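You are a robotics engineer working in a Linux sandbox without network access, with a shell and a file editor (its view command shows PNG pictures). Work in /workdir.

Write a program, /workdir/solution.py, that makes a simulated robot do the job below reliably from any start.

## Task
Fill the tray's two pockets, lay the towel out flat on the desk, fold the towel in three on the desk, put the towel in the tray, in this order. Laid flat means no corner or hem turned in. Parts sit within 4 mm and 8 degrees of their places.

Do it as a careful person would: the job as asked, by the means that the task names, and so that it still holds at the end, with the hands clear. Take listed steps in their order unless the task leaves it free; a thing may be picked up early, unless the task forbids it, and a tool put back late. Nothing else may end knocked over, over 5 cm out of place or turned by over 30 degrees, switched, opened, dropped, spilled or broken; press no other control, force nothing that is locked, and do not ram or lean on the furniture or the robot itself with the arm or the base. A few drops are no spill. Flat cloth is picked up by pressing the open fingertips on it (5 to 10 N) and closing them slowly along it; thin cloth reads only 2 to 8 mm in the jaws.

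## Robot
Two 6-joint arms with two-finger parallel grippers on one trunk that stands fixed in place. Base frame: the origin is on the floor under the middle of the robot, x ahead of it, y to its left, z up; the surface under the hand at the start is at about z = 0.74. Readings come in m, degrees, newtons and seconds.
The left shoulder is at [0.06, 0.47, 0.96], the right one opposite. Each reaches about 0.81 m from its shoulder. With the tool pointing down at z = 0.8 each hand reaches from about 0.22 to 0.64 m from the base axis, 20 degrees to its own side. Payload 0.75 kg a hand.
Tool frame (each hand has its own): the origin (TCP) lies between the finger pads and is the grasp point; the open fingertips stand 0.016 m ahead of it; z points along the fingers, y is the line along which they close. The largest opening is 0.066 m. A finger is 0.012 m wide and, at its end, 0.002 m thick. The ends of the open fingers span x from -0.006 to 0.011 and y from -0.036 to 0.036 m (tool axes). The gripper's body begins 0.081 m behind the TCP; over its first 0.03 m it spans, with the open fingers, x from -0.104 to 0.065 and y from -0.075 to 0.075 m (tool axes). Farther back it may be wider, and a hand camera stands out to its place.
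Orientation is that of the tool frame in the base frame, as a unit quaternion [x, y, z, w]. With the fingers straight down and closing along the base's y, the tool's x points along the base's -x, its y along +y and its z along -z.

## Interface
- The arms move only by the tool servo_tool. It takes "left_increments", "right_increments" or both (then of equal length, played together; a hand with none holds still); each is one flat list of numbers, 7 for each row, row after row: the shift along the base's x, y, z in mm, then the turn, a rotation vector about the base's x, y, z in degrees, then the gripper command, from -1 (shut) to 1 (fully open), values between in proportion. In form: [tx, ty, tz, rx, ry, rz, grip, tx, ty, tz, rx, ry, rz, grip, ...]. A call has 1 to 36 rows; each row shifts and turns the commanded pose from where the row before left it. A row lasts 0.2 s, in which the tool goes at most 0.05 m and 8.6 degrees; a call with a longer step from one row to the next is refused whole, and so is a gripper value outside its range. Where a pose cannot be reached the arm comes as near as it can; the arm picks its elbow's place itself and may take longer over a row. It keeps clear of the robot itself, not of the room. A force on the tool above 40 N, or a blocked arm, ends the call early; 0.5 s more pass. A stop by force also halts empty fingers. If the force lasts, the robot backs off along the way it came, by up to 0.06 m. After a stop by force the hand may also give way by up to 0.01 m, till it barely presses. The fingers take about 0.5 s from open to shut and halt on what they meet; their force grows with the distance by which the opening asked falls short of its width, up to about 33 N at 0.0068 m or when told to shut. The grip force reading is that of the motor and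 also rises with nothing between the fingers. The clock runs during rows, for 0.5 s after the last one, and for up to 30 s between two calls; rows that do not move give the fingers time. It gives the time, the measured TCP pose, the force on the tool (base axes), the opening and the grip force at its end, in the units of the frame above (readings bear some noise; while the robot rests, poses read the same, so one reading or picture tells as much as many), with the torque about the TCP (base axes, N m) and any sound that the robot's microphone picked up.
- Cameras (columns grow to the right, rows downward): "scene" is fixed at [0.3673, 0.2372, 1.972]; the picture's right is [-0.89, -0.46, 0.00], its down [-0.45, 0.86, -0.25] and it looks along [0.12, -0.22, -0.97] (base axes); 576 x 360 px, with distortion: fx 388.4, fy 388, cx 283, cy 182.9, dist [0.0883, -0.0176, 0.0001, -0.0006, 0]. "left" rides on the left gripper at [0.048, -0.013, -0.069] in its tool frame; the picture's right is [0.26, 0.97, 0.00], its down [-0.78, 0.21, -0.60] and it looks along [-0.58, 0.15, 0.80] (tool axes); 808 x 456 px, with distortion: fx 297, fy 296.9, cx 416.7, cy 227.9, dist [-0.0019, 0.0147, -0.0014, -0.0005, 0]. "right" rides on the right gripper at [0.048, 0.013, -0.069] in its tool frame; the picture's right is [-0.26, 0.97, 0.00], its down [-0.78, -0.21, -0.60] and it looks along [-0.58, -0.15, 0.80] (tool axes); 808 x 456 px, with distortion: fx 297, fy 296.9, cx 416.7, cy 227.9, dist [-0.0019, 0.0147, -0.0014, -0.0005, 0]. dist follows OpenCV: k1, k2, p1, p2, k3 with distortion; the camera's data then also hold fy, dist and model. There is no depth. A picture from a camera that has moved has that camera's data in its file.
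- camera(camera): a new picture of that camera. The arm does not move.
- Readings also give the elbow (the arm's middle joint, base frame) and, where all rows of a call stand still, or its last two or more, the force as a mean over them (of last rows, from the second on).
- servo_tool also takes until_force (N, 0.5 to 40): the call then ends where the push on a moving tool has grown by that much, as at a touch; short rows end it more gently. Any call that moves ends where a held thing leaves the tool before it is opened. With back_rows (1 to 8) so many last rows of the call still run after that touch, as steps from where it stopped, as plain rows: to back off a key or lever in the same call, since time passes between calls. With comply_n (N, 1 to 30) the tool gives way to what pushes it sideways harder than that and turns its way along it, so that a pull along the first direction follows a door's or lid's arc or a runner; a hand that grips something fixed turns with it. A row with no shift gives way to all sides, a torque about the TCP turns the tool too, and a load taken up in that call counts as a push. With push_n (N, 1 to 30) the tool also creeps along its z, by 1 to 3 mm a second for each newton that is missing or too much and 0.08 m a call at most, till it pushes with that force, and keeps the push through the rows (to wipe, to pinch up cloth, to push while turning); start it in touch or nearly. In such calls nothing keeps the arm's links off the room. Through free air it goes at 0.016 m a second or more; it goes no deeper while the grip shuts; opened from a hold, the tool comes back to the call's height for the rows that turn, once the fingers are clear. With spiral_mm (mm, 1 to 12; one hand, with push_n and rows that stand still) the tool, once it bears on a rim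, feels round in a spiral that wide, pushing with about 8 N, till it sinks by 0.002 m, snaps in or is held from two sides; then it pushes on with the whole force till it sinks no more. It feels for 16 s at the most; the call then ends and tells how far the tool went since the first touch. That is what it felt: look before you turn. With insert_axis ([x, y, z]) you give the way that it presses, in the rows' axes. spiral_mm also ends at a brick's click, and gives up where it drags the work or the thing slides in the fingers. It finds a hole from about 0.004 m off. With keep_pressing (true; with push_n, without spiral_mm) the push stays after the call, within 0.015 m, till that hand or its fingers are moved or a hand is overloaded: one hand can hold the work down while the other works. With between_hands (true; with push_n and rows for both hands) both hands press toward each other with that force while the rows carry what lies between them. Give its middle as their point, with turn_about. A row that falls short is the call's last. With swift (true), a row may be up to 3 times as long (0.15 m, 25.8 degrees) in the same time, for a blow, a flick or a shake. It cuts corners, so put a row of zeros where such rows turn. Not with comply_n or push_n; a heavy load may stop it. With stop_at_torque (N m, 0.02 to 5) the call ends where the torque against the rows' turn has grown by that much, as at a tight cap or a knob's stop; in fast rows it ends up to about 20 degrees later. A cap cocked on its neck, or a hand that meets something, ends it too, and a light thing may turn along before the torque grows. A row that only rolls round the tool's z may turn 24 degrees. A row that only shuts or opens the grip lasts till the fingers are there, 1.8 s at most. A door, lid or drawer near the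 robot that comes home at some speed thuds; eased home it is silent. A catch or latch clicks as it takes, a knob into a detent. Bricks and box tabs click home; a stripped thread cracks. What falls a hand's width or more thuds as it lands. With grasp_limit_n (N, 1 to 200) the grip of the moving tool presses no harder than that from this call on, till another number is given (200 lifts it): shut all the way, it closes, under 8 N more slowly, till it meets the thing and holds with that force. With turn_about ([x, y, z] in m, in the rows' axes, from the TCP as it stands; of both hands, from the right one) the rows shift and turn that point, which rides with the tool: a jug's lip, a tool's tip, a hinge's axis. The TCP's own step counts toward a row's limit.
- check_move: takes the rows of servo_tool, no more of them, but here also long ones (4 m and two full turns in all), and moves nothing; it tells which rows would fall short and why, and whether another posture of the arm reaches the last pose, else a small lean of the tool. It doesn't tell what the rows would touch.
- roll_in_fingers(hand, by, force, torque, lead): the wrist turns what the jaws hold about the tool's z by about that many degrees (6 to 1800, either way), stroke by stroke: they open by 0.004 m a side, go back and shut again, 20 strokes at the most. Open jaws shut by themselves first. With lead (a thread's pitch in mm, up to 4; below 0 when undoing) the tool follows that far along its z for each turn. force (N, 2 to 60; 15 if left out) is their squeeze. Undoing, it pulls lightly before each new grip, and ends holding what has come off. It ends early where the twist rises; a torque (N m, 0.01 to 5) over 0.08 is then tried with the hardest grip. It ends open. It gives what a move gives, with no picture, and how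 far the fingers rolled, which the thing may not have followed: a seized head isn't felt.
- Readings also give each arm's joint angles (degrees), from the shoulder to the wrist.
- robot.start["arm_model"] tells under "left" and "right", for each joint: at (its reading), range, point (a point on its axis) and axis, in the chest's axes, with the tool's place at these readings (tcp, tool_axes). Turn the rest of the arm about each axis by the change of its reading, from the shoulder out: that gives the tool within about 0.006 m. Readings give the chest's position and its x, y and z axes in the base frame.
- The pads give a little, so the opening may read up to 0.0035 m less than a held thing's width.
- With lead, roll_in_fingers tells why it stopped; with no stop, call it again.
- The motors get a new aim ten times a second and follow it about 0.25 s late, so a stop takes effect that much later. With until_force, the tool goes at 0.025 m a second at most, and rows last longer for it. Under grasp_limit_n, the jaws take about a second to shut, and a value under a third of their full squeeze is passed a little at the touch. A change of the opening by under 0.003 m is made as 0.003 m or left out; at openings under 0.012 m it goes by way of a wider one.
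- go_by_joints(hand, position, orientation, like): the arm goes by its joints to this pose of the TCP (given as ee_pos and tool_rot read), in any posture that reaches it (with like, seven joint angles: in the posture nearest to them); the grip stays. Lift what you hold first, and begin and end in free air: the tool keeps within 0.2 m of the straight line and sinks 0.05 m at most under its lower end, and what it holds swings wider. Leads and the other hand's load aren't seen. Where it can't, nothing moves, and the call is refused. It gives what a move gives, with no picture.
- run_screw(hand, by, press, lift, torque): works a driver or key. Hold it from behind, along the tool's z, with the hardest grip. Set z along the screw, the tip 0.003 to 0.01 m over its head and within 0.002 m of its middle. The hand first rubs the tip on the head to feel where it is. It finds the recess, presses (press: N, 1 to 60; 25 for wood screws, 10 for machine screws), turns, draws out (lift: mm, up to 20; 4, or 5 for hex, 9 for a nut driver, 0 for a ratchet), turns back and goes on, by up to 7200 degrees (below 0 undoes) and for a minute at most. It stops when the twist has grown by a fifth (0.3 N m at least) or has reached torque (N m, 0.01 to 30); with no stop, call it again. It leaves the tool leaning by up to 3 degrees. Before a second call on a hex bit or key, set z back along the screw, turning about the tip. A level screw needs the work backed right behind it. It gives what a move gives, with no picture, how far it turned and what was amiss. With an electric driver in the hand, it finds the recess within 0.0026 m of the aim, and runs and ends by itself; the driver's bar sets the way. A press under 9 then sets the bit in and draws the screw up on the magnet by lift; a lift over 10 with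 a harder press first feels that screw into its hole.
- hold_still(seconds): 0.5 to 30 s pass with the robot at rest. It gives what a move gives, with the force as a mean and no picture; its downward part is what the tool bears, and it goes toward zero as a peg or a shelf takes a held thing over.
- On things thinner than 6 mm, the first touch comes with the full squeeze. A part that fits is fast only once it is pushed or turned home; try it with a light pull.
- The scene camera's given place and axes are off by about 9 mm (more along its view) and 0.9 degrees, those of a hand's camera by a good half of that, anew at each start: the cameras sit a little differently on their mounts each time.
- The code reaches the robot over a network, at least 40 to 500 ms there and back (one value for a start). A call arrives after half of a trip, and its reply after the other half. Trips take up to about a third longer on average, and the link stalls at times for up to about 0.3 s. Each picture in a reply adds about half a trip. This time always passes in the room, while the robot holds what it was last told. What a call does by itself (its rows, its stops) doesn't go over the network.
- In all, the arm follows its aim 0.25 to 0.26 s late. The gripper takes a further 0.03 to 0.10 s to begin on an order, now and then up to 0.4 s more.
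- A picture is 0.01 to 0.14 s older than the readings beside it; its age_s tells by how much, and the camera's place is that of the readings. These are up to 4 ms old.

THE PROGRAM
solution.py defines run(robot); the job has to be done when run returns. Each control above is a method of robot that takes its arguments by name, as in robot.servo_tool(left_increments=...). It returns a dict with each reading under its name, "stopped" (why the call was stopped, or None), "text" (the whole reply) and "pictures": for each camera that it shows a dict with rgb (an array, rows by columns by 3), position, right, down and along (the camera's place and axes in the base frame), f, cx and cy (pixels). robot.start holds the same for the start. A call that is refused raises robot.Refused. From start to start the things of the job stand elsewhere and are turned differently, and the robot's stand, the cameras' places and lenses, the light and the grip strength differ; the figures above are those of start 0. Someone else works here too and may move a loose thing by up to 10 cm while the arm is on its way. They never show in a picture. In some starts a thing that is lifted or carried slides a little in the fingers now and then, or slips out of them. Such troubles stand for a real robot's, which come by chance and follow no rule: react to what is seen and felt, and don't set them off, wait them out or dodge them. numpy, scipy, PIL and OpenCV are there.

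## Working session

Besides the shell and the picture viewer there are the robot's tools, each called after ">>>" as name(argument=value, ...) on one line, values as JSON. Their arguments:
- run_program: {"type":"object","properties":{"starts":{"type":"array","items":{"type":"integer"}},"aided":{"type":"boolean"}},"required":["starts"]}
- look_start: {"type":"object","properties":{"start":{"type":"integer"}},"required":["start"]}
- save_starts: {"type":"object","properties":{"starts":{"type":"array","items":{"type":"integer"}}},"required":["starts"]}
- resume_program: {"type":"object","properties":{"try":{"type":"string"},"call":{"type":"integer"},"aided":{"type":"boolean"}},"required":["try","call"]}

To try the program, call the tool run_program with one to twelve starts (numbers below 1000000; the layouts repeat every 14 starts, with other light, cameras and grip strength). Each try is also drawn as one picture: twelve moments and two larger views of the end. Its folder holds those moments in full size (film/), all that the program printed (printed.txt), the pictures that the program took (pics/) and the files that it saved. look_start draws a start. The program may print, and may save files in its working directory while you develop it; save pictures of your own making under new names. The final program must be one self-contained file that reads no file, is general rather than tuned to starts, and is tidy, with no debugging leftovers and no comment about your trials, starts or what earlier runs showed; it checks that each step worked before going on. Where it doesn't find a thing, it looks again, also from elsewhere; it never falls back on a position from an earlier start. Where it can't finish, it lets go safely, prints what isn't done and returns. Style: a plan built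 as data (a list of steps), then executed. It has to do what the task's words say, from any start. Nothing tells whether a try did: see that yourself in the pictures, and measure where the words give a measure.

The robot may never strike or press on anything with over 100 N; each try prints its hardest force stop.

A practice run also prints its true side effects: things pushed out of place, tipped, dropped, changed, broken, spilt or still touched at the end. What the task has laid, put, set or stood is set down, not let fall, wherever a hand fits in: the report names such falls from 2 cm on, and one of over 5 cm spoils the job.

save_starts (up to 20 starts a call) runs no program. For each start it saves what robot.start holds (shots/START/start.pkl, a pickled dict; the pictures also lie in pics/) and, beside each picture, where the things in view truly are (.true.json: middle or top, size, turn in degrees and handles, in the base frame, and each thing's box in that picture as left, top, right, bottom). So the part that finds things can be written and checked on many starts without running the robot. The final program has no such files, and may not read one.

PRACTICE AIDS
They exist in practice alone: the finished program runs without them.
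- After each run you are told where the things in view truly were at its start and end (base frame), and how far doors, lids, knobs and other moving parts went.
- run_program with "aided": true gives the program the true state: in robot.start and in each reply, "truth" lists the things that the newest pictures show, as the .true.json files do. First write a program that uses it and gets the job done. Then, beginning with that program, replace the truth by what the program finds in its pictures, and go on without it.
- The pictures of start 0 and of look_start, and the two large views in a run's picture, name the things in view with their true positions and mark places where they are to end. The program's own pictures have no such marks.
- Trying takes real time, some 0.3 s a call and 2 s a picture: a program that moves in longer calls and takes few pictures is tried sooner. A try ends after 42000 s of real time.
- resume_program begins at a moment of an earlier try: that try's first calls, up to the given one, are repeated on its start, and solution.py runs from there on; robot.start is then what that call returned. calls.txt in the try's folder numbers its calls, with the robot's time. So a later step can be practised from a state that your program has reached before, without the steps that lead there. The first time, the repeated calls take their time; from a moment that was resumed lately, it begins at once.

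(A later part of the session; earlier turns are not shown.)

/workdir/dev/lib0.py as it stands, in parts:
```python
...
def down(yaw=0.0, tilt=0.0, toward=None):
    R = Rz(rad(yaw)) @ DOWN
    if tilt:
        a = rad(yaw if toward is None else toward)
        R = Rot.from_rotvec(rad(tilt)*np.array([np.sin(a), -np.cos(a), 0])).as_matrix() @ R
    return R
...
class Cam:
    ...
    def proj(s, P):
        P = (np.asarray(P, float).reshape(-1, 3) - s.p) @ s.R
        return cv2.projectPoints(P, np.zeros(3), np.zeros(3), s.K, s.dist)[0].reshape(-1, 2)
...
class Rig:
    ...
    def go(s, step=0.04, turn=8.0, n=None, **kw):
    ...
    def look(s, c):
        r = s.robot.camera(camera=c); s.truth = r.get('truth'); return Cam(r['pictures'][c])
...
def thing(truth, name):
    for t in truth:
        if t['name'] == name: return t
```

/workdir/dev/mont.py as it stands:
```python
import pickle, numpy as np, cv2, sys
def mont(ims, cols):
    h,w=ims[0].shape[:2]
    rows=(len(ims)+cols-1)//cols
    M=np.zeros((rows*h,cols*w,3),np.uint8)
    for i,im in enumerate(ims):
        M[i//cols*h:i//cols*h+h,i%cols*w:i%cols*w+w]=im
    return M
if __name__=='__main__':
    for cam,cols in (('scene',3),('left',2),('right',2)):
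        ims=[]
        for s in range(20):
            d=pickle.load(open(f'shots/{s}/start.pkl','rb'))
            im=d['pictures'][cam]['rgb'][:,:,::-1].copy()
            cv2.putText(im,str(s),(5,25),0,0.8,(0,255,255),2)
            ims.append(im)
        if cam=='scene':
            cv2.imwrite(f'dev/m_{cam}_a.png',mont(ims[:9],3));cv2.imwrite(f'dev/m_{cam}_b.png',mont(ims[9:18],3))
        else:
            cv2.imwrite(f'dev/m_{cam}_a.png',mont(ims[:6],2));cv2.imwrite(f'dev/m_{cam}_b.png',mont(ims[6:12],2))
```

>>> run_program(starts=[1], aided=true)

```text
start 1: the program ran to its end; ended at 29 s after 33 calls; force stops 0; side effects: gt towel is still touched; picture: runs/003_start1/film.png
truly, at the start (base frame, m): bath salts jar middle [0.286, 0.282, 0.773], turned -143.0 degrees; wrapped soap middle [0.426, 0.446, 0.765], turned 98.0 degrees; towel middle [0.536, 0.324, 0.759], its own corners [[0.538, 0.388, 0.743], [0.437, 0.311, 0.743], [0.636, 0.196, 0.743], [0.548, 0.436, 0.765]], 30% lying open; desk top [0.499, 0.01, 0.74], turned -90.0 degrees; tray top [0.478, -0.335, 0.745], turned -90.0 degrees; gift tray middle [0.445, -0.335, 0.757], turned -90.0 degrees
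truly, at the end (base frame, m): bath salts jar middle [0.286, 0.282, 0.773], turned -143.0 degrees; wrapped soap middle [0.426, 0.446, 0.765], turned 98.0 degrees; towel middle [0.514, 0.142, 1.152], its own corners [[0.523, 0.191, 0.917], [0.524, 0.059, 1.009], [0.533, 0.122, 1.408], [0.534, 0.179, 1.176]], 12% lying open; desk top [0.499, 0.01, 0.74], turned -90.0 degrees; tray top [0.478, -0.335, 0.745], turned -90.0 degrees; gift tray middle [0.445, -0.335, 0.757], turned -90.0 degrees
8.8, -0.1]
down t 13.1 left [0.614, 0.2192, 0.7721] cmd [0.6175 0.2196 0.772 ] F [1.6, -1.2, 3.0] w 0.0661 0.1 q [24.2, 57.6, 0.0, 52.5, 0.6, 58.0, -0.1]
down t 13.9 left [0.6134, 0.2193, 0.7651] cmd [0.6175 0.2196 0.766 ] F [-0.5, -0.6, 3.4] w 0.0661 0.0 q [24.2, 58.3, 0.0, 52.5, 0.6, 57.4, -0.2]
down t 14.7 left [0.6143, 0.2193, 0.762] cmd [0.6175 0.2196 0.76  ] F [-2.5, 0.0, 4.4] w 0.0661 0.1 q [24.2, 58.6, 0.0, 52.6, 0.6, 56.9, -0.2]
down t 15.5 left [0.6156, 0.2186, 0.7612] cmd [0.6175 0.2196 0.754 ] F [-5.2, 1.5, 8.5] w 0.0661 0.1 q [24.2, 58.7, 0.0, 52.6, 0.6, 56.4, -0.2]
down t 16.3 left [0.6178, 0.2179, 0.7609] cmd [0.6175 0.2196 0.748 ] F [-11.4, 3.9, 14.7] w 0.0659 0.0 q [24.2, 58.9, 0.0, 52.3, 0.5, 55.9, -0.2]
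shut t 19.4 left [0.6243, 0.2255, 0.761] cmd [0.6175 0.2196 0.748 ] F [-3.7, 2.5, 10.8] w 0.0068 19.8 q [23.3, 59.1, 0.0, 52.1, 0.4, 55.2, -0.8]
  short left [0.6117 0.226  0.8375] [0.6175 0.2196 0.86  ]
lift t 20.7 left [0.6117, 0.226, 0.8375] cmd [0.6117 0.226  0.8375] F [0.5, 0.6, -4.2] w 0.0063 18.7 q [23.7, 53.1, 0.0, 48.1, 0.5, 69.3, -0.7]
lift {'centre': [0.538, 0.322, 0.767], 'corners': [[0.454, 0.269, 0.766], [0.632, 0.215, 0.817], [0.589, 0.435, 0.757], [0.451, 0.38, 0.759]], 'top_z': 0.844, 'own_corners': [[0.538, 0.388, 0.743], [0.437, 0.311, 0.743], [0.632, 0.215, 0.817], [0.589, 0.435, 0.757]], 'lies_open': 0.29}
lift t 23.4 left [0.5097, 0.1446, 1.1028] cmd [0.5  0.15 1.1 ] F [5.4, -3.4, -0.5] w 0.0061 18.5 q [35.8, 13.1, 0.0, 73.7, 0.3, 52.8, -0.4]
lift {'centre': [0.503, 0.19, 0.876], 'corners': [[0.547, 0.098, 0.869], [0.58, 0.316, 0.743], [0.52, 0.327, 0.744], [0.391, 0.152, 0.743]], 'top_z': 1.102, 'own_corners': [[0.569, 0.343, 0.743], [0.391, 0.152, 0.743], [0.534, 0.125, 1.097], [0.547, 0.098, 0.869]], 'lies_open': 0.27}
lift t 25.5 left [0.5117, 0.1413, 1.3929] cmd [0.5  0.15 1.38] F [-7.6, 3.8, -7.7] w 0.0061 18.7 q [36.1, 21.0, 0.0, 21.3, -0.2, 61.7, 0.1]
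lift {'centre': [0.521, 0.134, 1.151], 'corners': [[0.532, 0.034, 1.014], [0.586, 0.098, 1.155], [0.533, 0.201, 0.946], [0.469, 0.174, 0.953]], 'top_z': 1.405, 'own_corners': [[0.533, 0.193, 0.915], [0.532, 0.034, 1.014], [0.534, 0.122, 1.405], [0.572, 0.165, 1.174]], 'lies_open': 0.12}
end {'centre': [0.515, 0.143, 1.152], 'corners': [[0.529, 0.06, 1.01], [0.58, 0.115, 1.149], [0.485, 0.211, 0.942], [0.45, 0.172, 0.984]], 'top_z': 1.408, 'own_corners': [[0.524, 0.191, 0.917], [0.529, 0.06, 1.01], [0.533, 0.122, 1.408], [0.53, 0.178, 1.176]], 'lies_open': 0.11}
```

```bash
cd /workdir; cat runs/*_start1/printed.txt
```

```text
small t 0.8 left [0.3284, 0.26, 1.0612] cmd [0.3282 0.2616 1.0612] F [4.2, -2.7, 1.9] w 0.0661 0.0 q [38.1, -2.9, 0.0, 93.2, 0.0, 90.8, 37.9]
small t 1.6 left [0.3281, 0.2604, 1.0607] cmd [0.3282 0.2636 1.0612] F [4.4, -3.9, 2.4] w 0.0661 0.0 q [38.1, -2.9, 0.0, 93.3, 0.0, 90.7, 37.9]
small t 2.4 left [0.3279, 0.2623, 1.0589] cmd [0.3282 0.2656 1.0612] F [4.5, -5.1, 2.7] w 0.0661 0.0 q [37.8, -2.9, 0.0, 93.7, 0.0, 90.6, 37.4]
small t 3.2 left [0.3286, 0.2649, 1.0592] cmd [0.3282 0.2676 1.0612] F [4.8, -4.6, 3.5] w 0.0661 0.1 q [37.4, -3.2, 0.0, 94.0, 0.0, 90.6, 37.1]
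small t 4.0 left [0.3289, 0.2669, 1.0594] cmd [0.3282 0.2696 1.0612] F [5.3, -5.5, 1.9] w 0.0661 0.1 q [37.1, -3.4, 0.0, 94.2, 0.0, 90.6, 36.8]
small t 4.7 left [0.329, 0.2687, 1.0596] cmd [0.3282 0.2716 1.0612] F [5.3, -4.8, 2.5] w 0.0661 0.0 q [36.8, -3.6, 0.0, 94.3, 0.0, 90.6, 36.5]
start {'centre': [0.536, 0.324, 0.759], 'corners': [[0.454, 0.269, 0.766], [0.636, 0.196, 0.743], [0.621, 0.4, 0.754], [0.451, 0.38, 0.759]], 'top_z': 0.798, 'own_corners': [[0.538, 0.388, 0.743], [0.437, 0.311, 0.743], [0.636, 0.196, 0.743], [0.548, 0.436, 0.765]], 'lies_open': 0.3}
tilt 12
above t 9.2 left [0.6121, 0.2205, 0.8719] cmd [0.6175 0.2196 0.88  ] F [-11.9, 6.1, 0.0] w 0.0661 0.0 q [24.2, 50.7, 0.0, 46.2, 0.5, 72.2, 0.1]
above t 10.6 left [0.6144, 0.2191, 0.7878] cmd [0.6175 0.2196 0.79  ] F [1.6, -1.5, 3.5] w 0.0661 0.1 q [24.2, 56.4, 0.0, 51.8, 0.6, 60.1, -0.1]
down t 11.6 left [0.6144, 0.2192, 0.7828] cmd [0.6175 0.2196 0.784 ] F [0.9, -1.0, 2.2] w 0.0661 0.0 q [24.2, 56.7, 0.0, 52.1, 0.6, 59.3, -0.1]
down t 12.3 left [0.6143, 0.2193, 0.7771] cmd [0.6175 0.2196 0.778 ] F [0.4, -1.8, 2.6] w 0.0661 0.1 q [24.2, 57.2, 0.0, 52.2, 0.6, 58.8, -0.1]
down t 13.1 left [0.614, 0.2192, 0.7721] cmd [0.6175 0.2196 0.772 ] F [1.6, -1.2, 3.0] w 0.0661 0.1 q [24.2, 57.6, 0.0, 52.5, 0.6, 58.0, -0.1]
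down t 13.9 left [0.6134, 0.2193, 0.7651] cmd [0.6175 0.2196 0.766 ] F [-0.5, -0.6, 3.4] w 0.0661 0.0 q [24.2, 58.3, 0.0, 52.5, 0.6, 57.4, -0.2]
down t 14.7 left [0.6143, 0.2193, 0.762] cmd [0.6175 0.2196 0.76  ] F [-2.5, 0.0, 4.4] w 0.0661 0.1 q [24.2, 58.6, 0.0, 52.6, 0.6, 56.9, -0.2]
down t 15.5 left [0.6156, 0.2186, 0.7612] cmd [0.6175 0.2196 0.754 ] F [-5.2, 1.5, 8.5] w 0.0661 0.1 q [24.2, 58.7, 0.0, 52.6, 0.6, 56.4, -0.2]
down t 16.3 left [0.6178, 0.2179, 0.7609] cmd [0.6175 0.2196 0.748 ] F [-11.4, 3.9, 14.7] w 0.0659 0.0 q [24.2, 58.9, 0.0, 52.3, 0.5, 55.9, -0.2]
shut t 19.4 left [0.6243, 0.2255, 0.761] cmd [0.6175 0.2196 0.748 ] F [-3.7, 2.5, 10.8] w 0.0068 19.8 q [23.3, 59.1, 0.0, 52.1, 0.4, 55.2, -0.8]
  short left [0.6117 0.226  0.8375] [0.6175 0.2196 0.86  ]
lift t 20.7 left [0.6117, 0.226, 0.8375] cmd [0.6117 0.226  0.8375] F [0.5, 0.6, -4.2] w 0.0063 18.7 q [23.7, 53.1, 0.0, 48.1, 0.5, 69.3, -0.7]
lift {'centre': [0.538, 0.322, 0.767], 'corners': [[0.454, 0.269, 0.766], [0.632, 0.215, 0.817], [0.589, 0.435, 0.757], [0.451, 0.38, 0.759]], 'top_z': 0.844, 'own_corners': [[0.538, 0.388, 0.743], [0.437, 0.311, 0.743], [0.632, 0.215, 0.817], [0.589, 0.435, 0.757]], 'lies_open': 0.29}
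lift t 23.4 left [0.5097, 0.1446, 1.1028] cmd [0.5  0.15 1.1 ] F [5.4, -3.4, -0.5] w 0.0061 18.5 q [35.8, 13.1, 0.0, 73.7, 0.3, 52.8, -0.4]
lift {'centre': [0.503, 0.19, 0.876], 'corners': [[0.547, 0.098, 0.869], [0.58, 0.316, 0.743], [0.52, 0.327, 0.744], [0.391, 0.152, 0.743]], 'top_z': 1.102, 'own_corners': [[0.569, 0.343, 0.743], [0.391, 0.152, 0.743], [0.534, 0.125, 1.097], [0.547, 0.098, 0.869]], 'lies_open': 0.27}
lift t 25.5 left [0.5117, 0.1413, 1.3929] cmd [0.5  0.15 1.38] F [-7.6, 3.8, -7.7] w 0.0061 18.7 q [36.1, 21.0, 0.0, 21.3, -0.2, 61.7, 0.1]
lift {'centre': [0.521, 0.134, 1.151], 'corners': [[0.532, 0.034, 1.014], [0.586, 0.098, 1.155], [0.533, 0.201, 0.946], [0.469, 0.174, 0.953]], 'top_z': 1.405, 'own_corners': [[0.533, 0.193, 0.915], [0.532, 0.034, 1.014], [0.534, 0.122, 1.405], [0.572, 0.165, 1.174]], 'lies_open': 0.12}
end {'centre': [0.515, 0.143, 1.152], 'corners': [[0.529, 0.06, 1.01], [0.58, 0.115, 1.149], [0.485, 0.211, 0.942], [0.45, 0.172, 0.984]], 'top_z': 1.408, 'own_corners': [[0.524, 0.191, 0.917], [0.529, 0.06, 1.01], [0.533, 0.122, 1.408], [0.53, 0.178, 1.176]], 'lies_open': 0.11}
```

View /workdir/runs/003_start1/film.png

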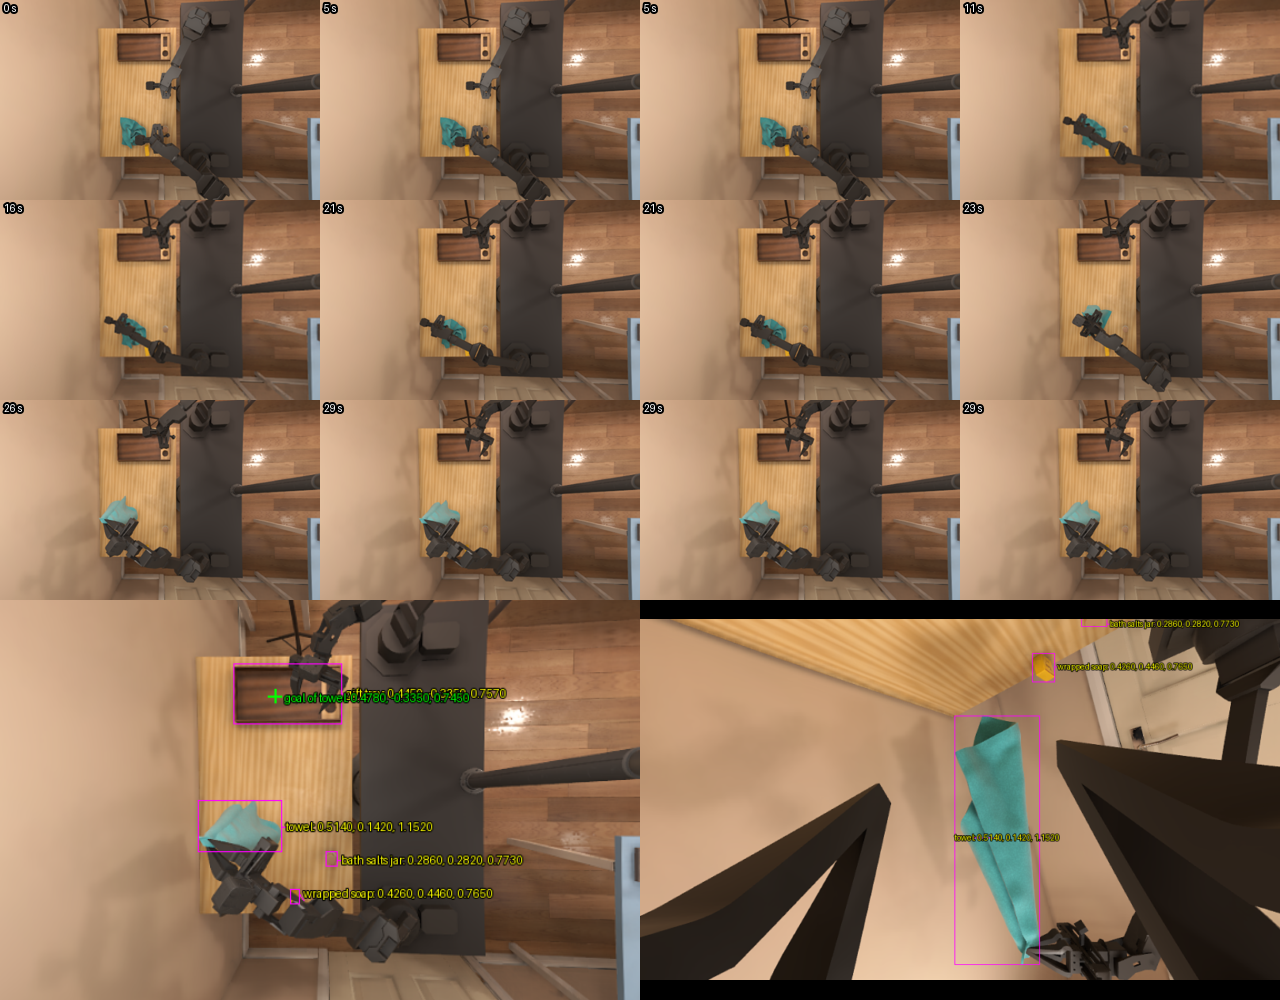

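```bash
cd /workdir; ls -la --time-style=full-iso runs/003_start1 runs/003_start1/pics | awk '{print $7,$9}' | head -50; cat > dev/pm.py <<'E'
import sys, glob, cv2, numpy as np, os
sys.path.insert(0,'/workdir/dev')
from mont import mont
# usage: pm.py out cols scale files...
out,cols,sc=sys.argv[1],int(sys.argv[2]),float(sys.argv[3])
ims=[]
for f in sys.argv[4:]:
    im=cv2.imread(f)
    W,H=int(808*sc),int(456*sc)
    k=min(W/im.shape[1],H/im.shape[0])
    im=cv2.resize(im,None,fx=k,fy=k,interpolation=cv2.INTER_AREA if k<1 else cv2.INTER_CUBIC)
    c=np.zeros((H,W,3),np.uint8);c[:im.shape[0],:im.shape[1]]=im[:H,:W]
    cv2.putText(c,os.path.basename(f)[:-4],(3,14),0,0.5,(0,255,255),1)
    ims.append(c)
cv2.imwrite(out,mont(ims,cols))
E
python3 dev/pm.py dev/v.png 2 1 $(ls runs/003_start1/pics/*_left.png runs/003_start1/pics/*_right.png | grep -v 000_)
```

```text
 
 
02:52:42.309201590 .
02:49:16.109210851 ..
00:00:00.000000000 calls.txt
02:52:42.289201591 film
00:00:00.000000000 film.png
02:52:12.611924211 pics
02:52:12.629202923 printed.txt
02:49:16.113210850 solution.py
 
 
 
02:52:12.611924211 .
02:52:42.309201590 ..
00:00:00.000000000 000_left.json
00:00:00.000000000 000_left.png
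00:00:00.000000000 000_right.json
00:00:00.000000000 000_right.png
00:00:00.000000000 000_scene.json
00:00:00.000000000 000_scene.png
00:00:00.000000000 007_scene.json
00:00:00.000000000 007_scene.png
00:00:00.000000000 010_left.json
00:00:00.000000000 010_left.png
00:00:00.000000000 013_left.json
00:00:00.000000000 013_left.png
00:00:00.000000000 022_left.json
00:00:00.000000000 022_left.png
00:00:00.000000000 024_left.json
00:00:00.000000000 024_left.png
00:00:00.000000000 026_left.json
00:00:00.000000000 026_left.png
00:00:00.000000000 027_scene.json
00:00:00.000000000 027_scene.png
00:00:00.000000000 029_scene.json
00:00:00.000000000 029_scene.png
00:00:00.000000000 031_scene.json
00:00:00.000000000 031_scene.png
00:00:00.000000000 032_left.json
00:00:00.000000000 032_left.png
00:00:00.000000000 034_right.json
00:00:00.000000000 034_right.png
00:00:00.000000000 035_scene.json
00:00:00.000000000 035_scene.png
```

View /workdir/dev/v.png

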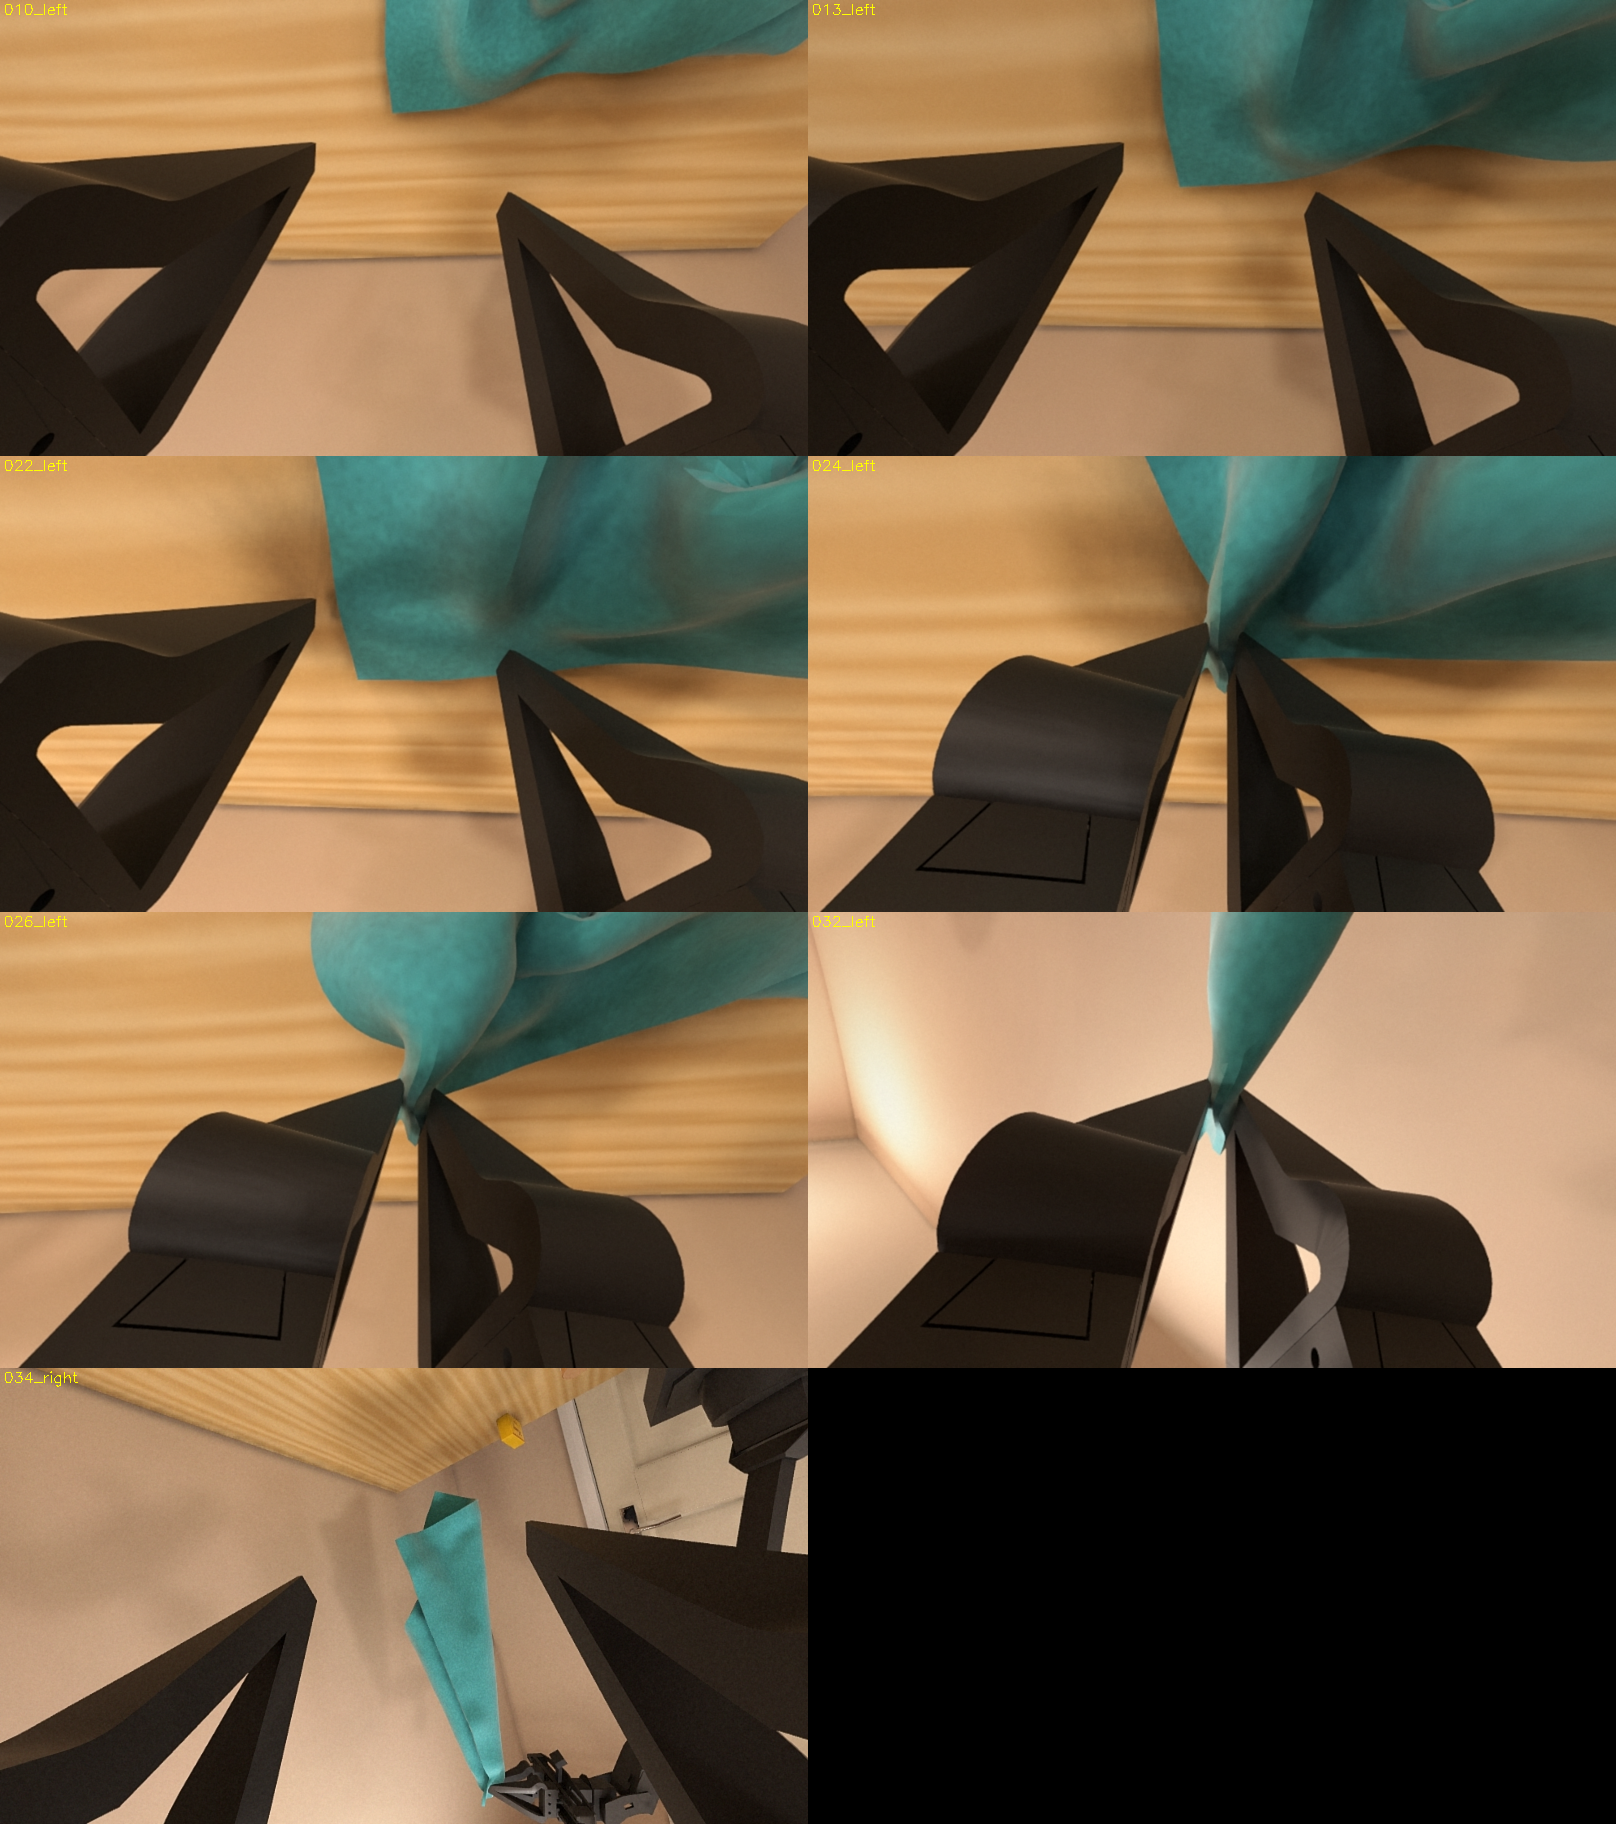

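```bash
cd /workdir
cat > dev/e2.py <<'E'
def run(robot):
    g = Rig(robot); log = []
    T = np.array(thing(robot.start['truth'], 'gift tray')['centre']) if thing(robot.start['truth'], 'gift tray') else np.array([0.445,-0.335,0.757])
    def shot(h):
        c = g.look(h); log.append(dict(h=h, r={k: v for k, v in g.r.items() if k not in ('pictures',)}, cam=c.__dict__, truth=g.truth, cmd=g.cmd[h]))
    g.go(left=([0.35, 0.4, 1.0], down(0)), right=(None, None, 1))
    x, y = T[0], T[1]
    for p, yaw, tilt in [([x-0.15, y, 1.05], 0, -10), ([x-0.15, y+0.04, 0.88], 0, 0), ([x-0.15, y-0.04, 0.85], 90, 0), ([x-0.15, y+0.04, 0.85], -90, 0),
                         ([x, y, 1.0], 90, 0), ([x+0.1, y, 0.95], 160, 0), ([x+0.1, y, 1.0], 0, 20), ([x-0.05, y+0.2, 0.95], -70, 0), ([x+0.02, y+0.3, 0.9], -80, -15)]:
        g.go(right=(p, down(yaw, tilt)), step=0.05); shot('right')
    g.go(right=([0.25, -0.55, 1.1], down(0)), step=0.05)
    for p, yaw, tilt in [([x-0.1, 0.1, 1.0], -70, 10), ([x-0.1, -0.08, 1.0], -80, 25), ([x+0.05, 0.0, 0.9], -70, 30), ([x+0.1, 0.1, 1.1], -90, 30)]:
        g.go(left=(p, down(yaw, tilt)), step=0.05); shot('left')
    g.look('scene')
    pickle.dump(log, open('log.pkl', 'wb'))
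E
cat dev/lib0.py dev/e2.py > solution.py
```

```text
(no output)
```

>>> run_program(starts=[1,2,3,4], aided=true)

```text
start 1: the program ran to its end; ended at 41 s after 29 calls; force stops 0; side effects: none; picture: runs/004_start1/film.png
truly, at the start (base frame, m): bath salts jar middle [0.286, 0.282, 0.773], turned -143.0 degrees; wrapped soap middle [0.426, 0.446, 0.765], turned 98.0 degrees; towel middle [0.536, 0.324, 0.759], its own corners [[0.538, 0.388, 0.743], [0.437, 0.311, 0.743], [0.636, 0.196, 0.743], [0.548, 0.436, 0.765]], 30% lying open; desk top [0.499, 0.01, 0.74], turned -90.0 degrees; tray top [0.478, -0.335, 0.745], turned -90.0 degrees; gift tray middle [0.445, -0.335, 0.757], turned -90.0 degrees
truly, at the end (base frame, m): bath salts jar middle [0.286, 0.282, 0.773], turned -143.0 degrees; wrapped soap middle [0.426, 0.446, 0.765], turned 98.0 degrees; towel middle [0.536, 0.324, 0.759], its own corners [[0.538, 0.388, 0.743], [0.437, 0.311, 0.743], [0.636, 0.196, 0.743], [0.548, 0.436, 0.765]], 30% lying open; desk top [0.499, 0.01, 0.74], turned -90.0 degrees; tray top [0.478, -0.335, 0.745], turned -90.0 degrees; gift tray middle [0.445, -0.335, 0.757], turned -90.0 degrees
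  short left [0.5295 0.0692 1.0278] [0.545 0.1   1.1  ]

start 2: the program ran to its end; ended at 43 s after 29 calls; force stops 0; side effects: none; picture: runs/004_start2/film.png
truly, at the start (base frame, m): bath salts jar middle [0.344, 0.301, 0.773], turned 113.0 degrees; wrapped soap middle [0.343, 0.421, 0.765], turned -51.0 degrees; towel middle [0.55, 0.367, 0.759], its own corners [[0.528, 0.442, 0.743], [0.452, 0.323, 0.743], [0.695, 0.299, 0.743], [0.498, 0.439, 0.76]], 31% lying open; desk top [0.499, 0.01, 0.74], turned -90.0 degrees; tray top [0.478, -0.335, 0.745], turned -90.0 degrees; gift tray middle [0.445, -0.335, 0.757], turned -90.0 degrees
truly, at the end (base frame, m): bath salts jar middle [0.344, 0.301, 0.773], turned 113.0 degrees; wrapped soap middle [0.343, 0.421, 0.765], turned -51.0 degrees; towel middle [0.55, 0.367, 0.759], its own corners [[0.528, 0.442, 0.743], [0.452, 0.323, 0.743], [0.695, 0.299, 0.743], [0.498, 0.439, 0.76]], 31% lying open; tray top [0.478, -0.335, 0.745], turned -90.0 degrees; gift tray middle [0.445, -0.335, 0.757], turned -90.0 degrees
  short left [0.5276 0.071  1.0376] [0.545 0.1   1.1  ]

start 3: the program ran to its end; ended at 44 s after 29 calls; force stops 0; side effects: none; picture: runs/004_start3/film.png
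truly, at the start (base frame, m): bath salts jar middle [0.403, 0.402, 0.773], turned -59.0 degrees; wrapped soap middle [0.3, 0.389, 0.765], turned -1.0 degrees; towel middle [0.549, 0.274, 0.759], its own corners [[0.556, 0.348, 0.743], [0.448, 0.266, 0.743], [0.645, 0.129, 0.743], [0.597, 0.386, 0.757]], 33% lying open; desk top [0.499, 0.01, 0.74], turned -90.0 degrees; tray top [0.478, -0.335, 0.745], turned -90.0 degrees; gift tray middle [0.445, -0.335, 0.757], turned -90.0 degrees
truly, at the end (base frame, m): bath salts jar middle [0.403, 0.402, 0.773], turned -59.0 degrees; wrapped soap middle [0.3, 0.389, 0.765], turned -1.0 degrees; towel middle [0.549, 0.274, 0.759], its own corners [[0.556, 0.348, 0.743], [0.448, 0.266, 0.743], [0.645, 0.129, 0.743], [0.597, 0.386, 0.757]], 33% lying open; desk top [0.499, 0.01, 0.74], turned -90.0 degrees; tray top [0.478, -0.335, 0.745], turned -90.0 degrees; gift tray middle [0.445, -0.335, 0.757], turned -90.0 degrees
  short left [0.5314 0.075  1.0375] [0.545 0.1   1.1  ]

start 4: the program ran to its end; ended at 42 s after 29 calls; force stops 0; side effects: none; picture: runs/004_start4/film.png
truly, at the start (base frame, m): bath salts jar middle [0.334, 0.278, 0.773], turned 91.0 degrees; wrapped soap middle [0.284, 0.439, 0.765], turned 98.0 degrees; towel middle [0.552, 0.306, 0.76], its own corners [[0.52, 0.36, 0.743], [0.475, 0.242, 0.743], [0.687, 0.297, 0.743], [0.484, 0.371, 0.745]], 27% lying open; desk top [0.499, 0.01, 0.74], turned -90.0 degrees; tray top [0.478, -0.335, 0.745], turned -90.0 degrees; gift tray middle [0.445, -0.335, 0.757], turned -90.0 degrees
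truly, at the end (base frame, m): bath salts jar middle [0.334, 0.278, 0.773], turned 91.0 degrees; wrapped soap middle [0.284, 0.439, 0.765], turned 98.0 degrees; towel middle [0.552, 0.306, 0.76], its own corners [[0.52, 0.36, 0.743], [0.475, 0.242, 0.743], [0.687, 0.297, 0.743], [0.484, 0.371, 0.745]], 27% lying open; desk top [0.499, 0.01, 0.74], turned -90.0 degrees; tray top [0.478, -0.335, 0.745], turned -90.0 degrees; gift tray middle [0.445, -0.335, 0.757], turned -90.0 degrees
  short left [0.5279 0.0712 1.0273] [0.545 0.1   1.1  ]
```

```bash
cd /workdir; ls -la --time-style=full-iso runs/00[4-7]*/{solution.py,printed.txt} | awk '{print $7,$9}'; ls runs/004*; python3 dev/pm.py dev/v.png 3 0.7 $(ls runs/004_start1/pics/*_left.png runs/004_start1/pics/*_right.png | grep -v 000_)
```

```text
02:56:40.037190914 runs/004_start1/printed.txt
02:55:07.272833416 runs/004_start1/solution.py
02:56:42.109190821 runs/004_start2/printed.txt
02:55:06.464862777 runs/004_start2/solution.py
02:56:41.229190861 runs/004_start3/printed.txt
02:55:07.657728717 runs/004_start3/solution.py
02:56:38.637190977 runs/004_start4/printed.txt
02:55:07.394344336 runs/004_start4/solution.py
runs/004_start1:
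calls.txt
film
film.png
log.pkl
pics
printed.txt
solution.py

runs/004_start2:
calls.txt
film
film.png
log.pkl
pics
printed.txt
solution.py

runs/004_start3:
calls.txt
film
film.png
log.pkl
pics
printed.txt
solution.py

runs/004_start4:
calls.txt
film
film.png
log.pkl
pics
printed.txt
solution.py
```

View /workdir/dev/v.png

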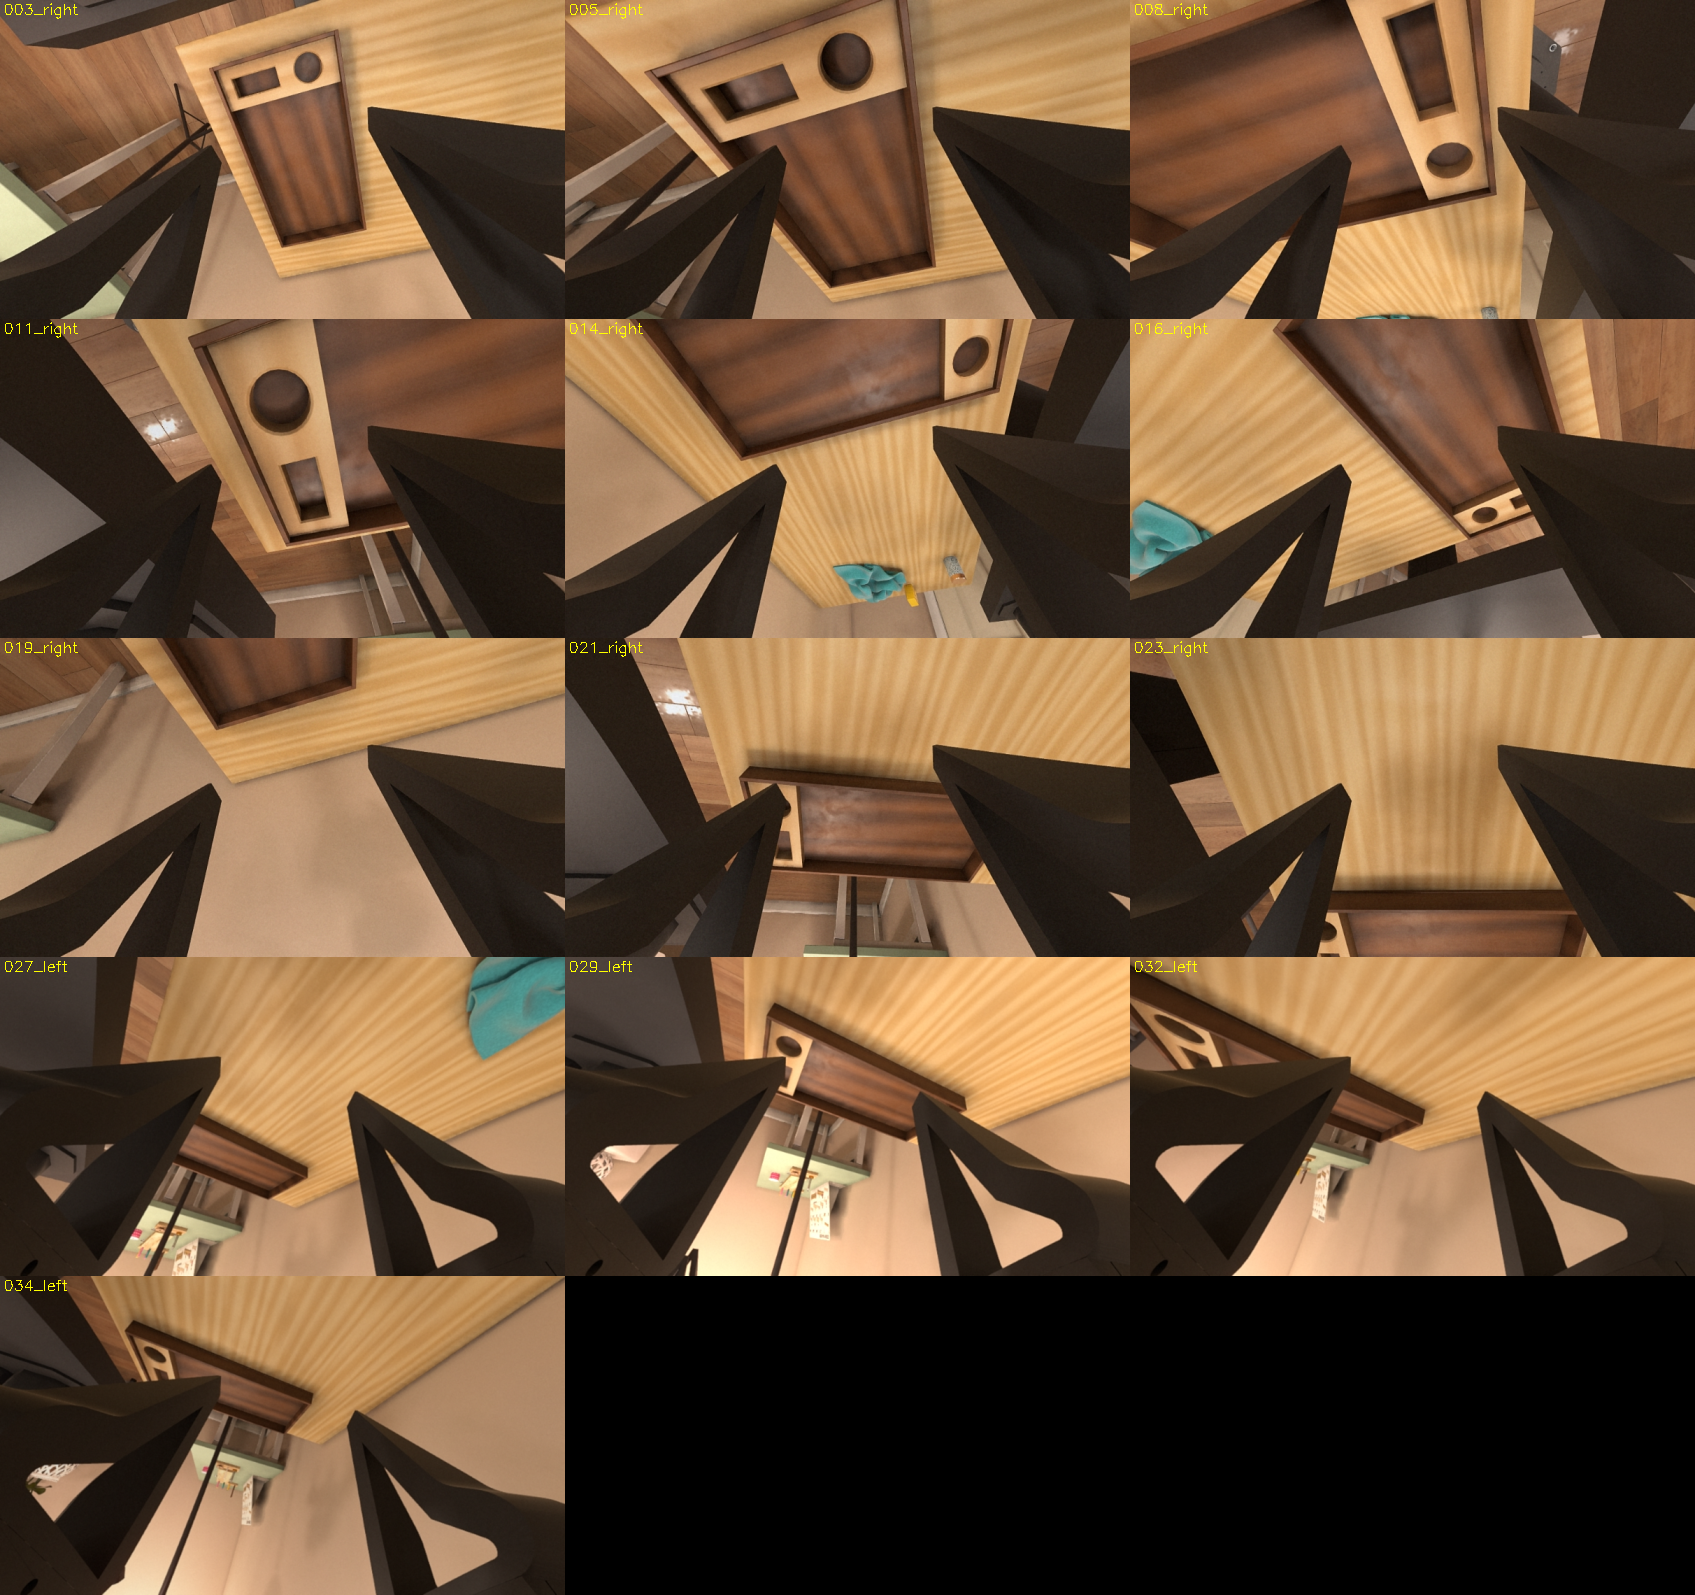

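```bash
cd /workdir; cat > dev/ov.py <<'E'
import sys; sys.path.insert(0,'/workdir/dev')
from lib0 import *
from mont import mont
def rect(x0,x1,y0,y1,z): 
    P=[(x0,y0,z),(x1,y0,z),(x1,y1,z),(x0,y1,z)]
    return [np.linspace(P[i],P[(i+1)%4],40) for i in range(4)]
def mk(d):
    c=Cam.__new__(Cam); c.__dict__=dict(d); return c
def draw(im,c,curves,col):
    for P in curves:
        ok=((P-c.p)@c.R)[:,2]>0.03
        n=(P-c.p)@c.R; ok&=(np.abs(n[:,0])<1.6*n[:,2])&(np.abs(n[:,1])<1.0*n[:,2])
        if ok.sum()>1: cv2.polylines(im,[(c.proj(P[ok])*16).astype(np.int32)],False,col,1,cv2.LINE_AA,4)
if __name__=='__main__':
    ims=[]
    for s in (1,2,3,4):
        log=pickle.load(open(f'runs/004_start{s}/log.pkl','rb'))
        for i in (0,1,10):
            c=mk(log[i]['cam']); im=c.rgb[:,:,::-1].copy()
            draw(im,c,rect(.245,.645,-.435,-.235,.774)+rect(.205,.793,-.48,.5,.74),(0,255,0))
            ims.append(cv2.resize(im,None,fx=.7,fy=.7,interpolation=cv2.INTER_AREA))
    cv2.imwrite('dev/v.png',mont(ims,3))
E
python3 dev/ov.py
```

```text
(no output)
```

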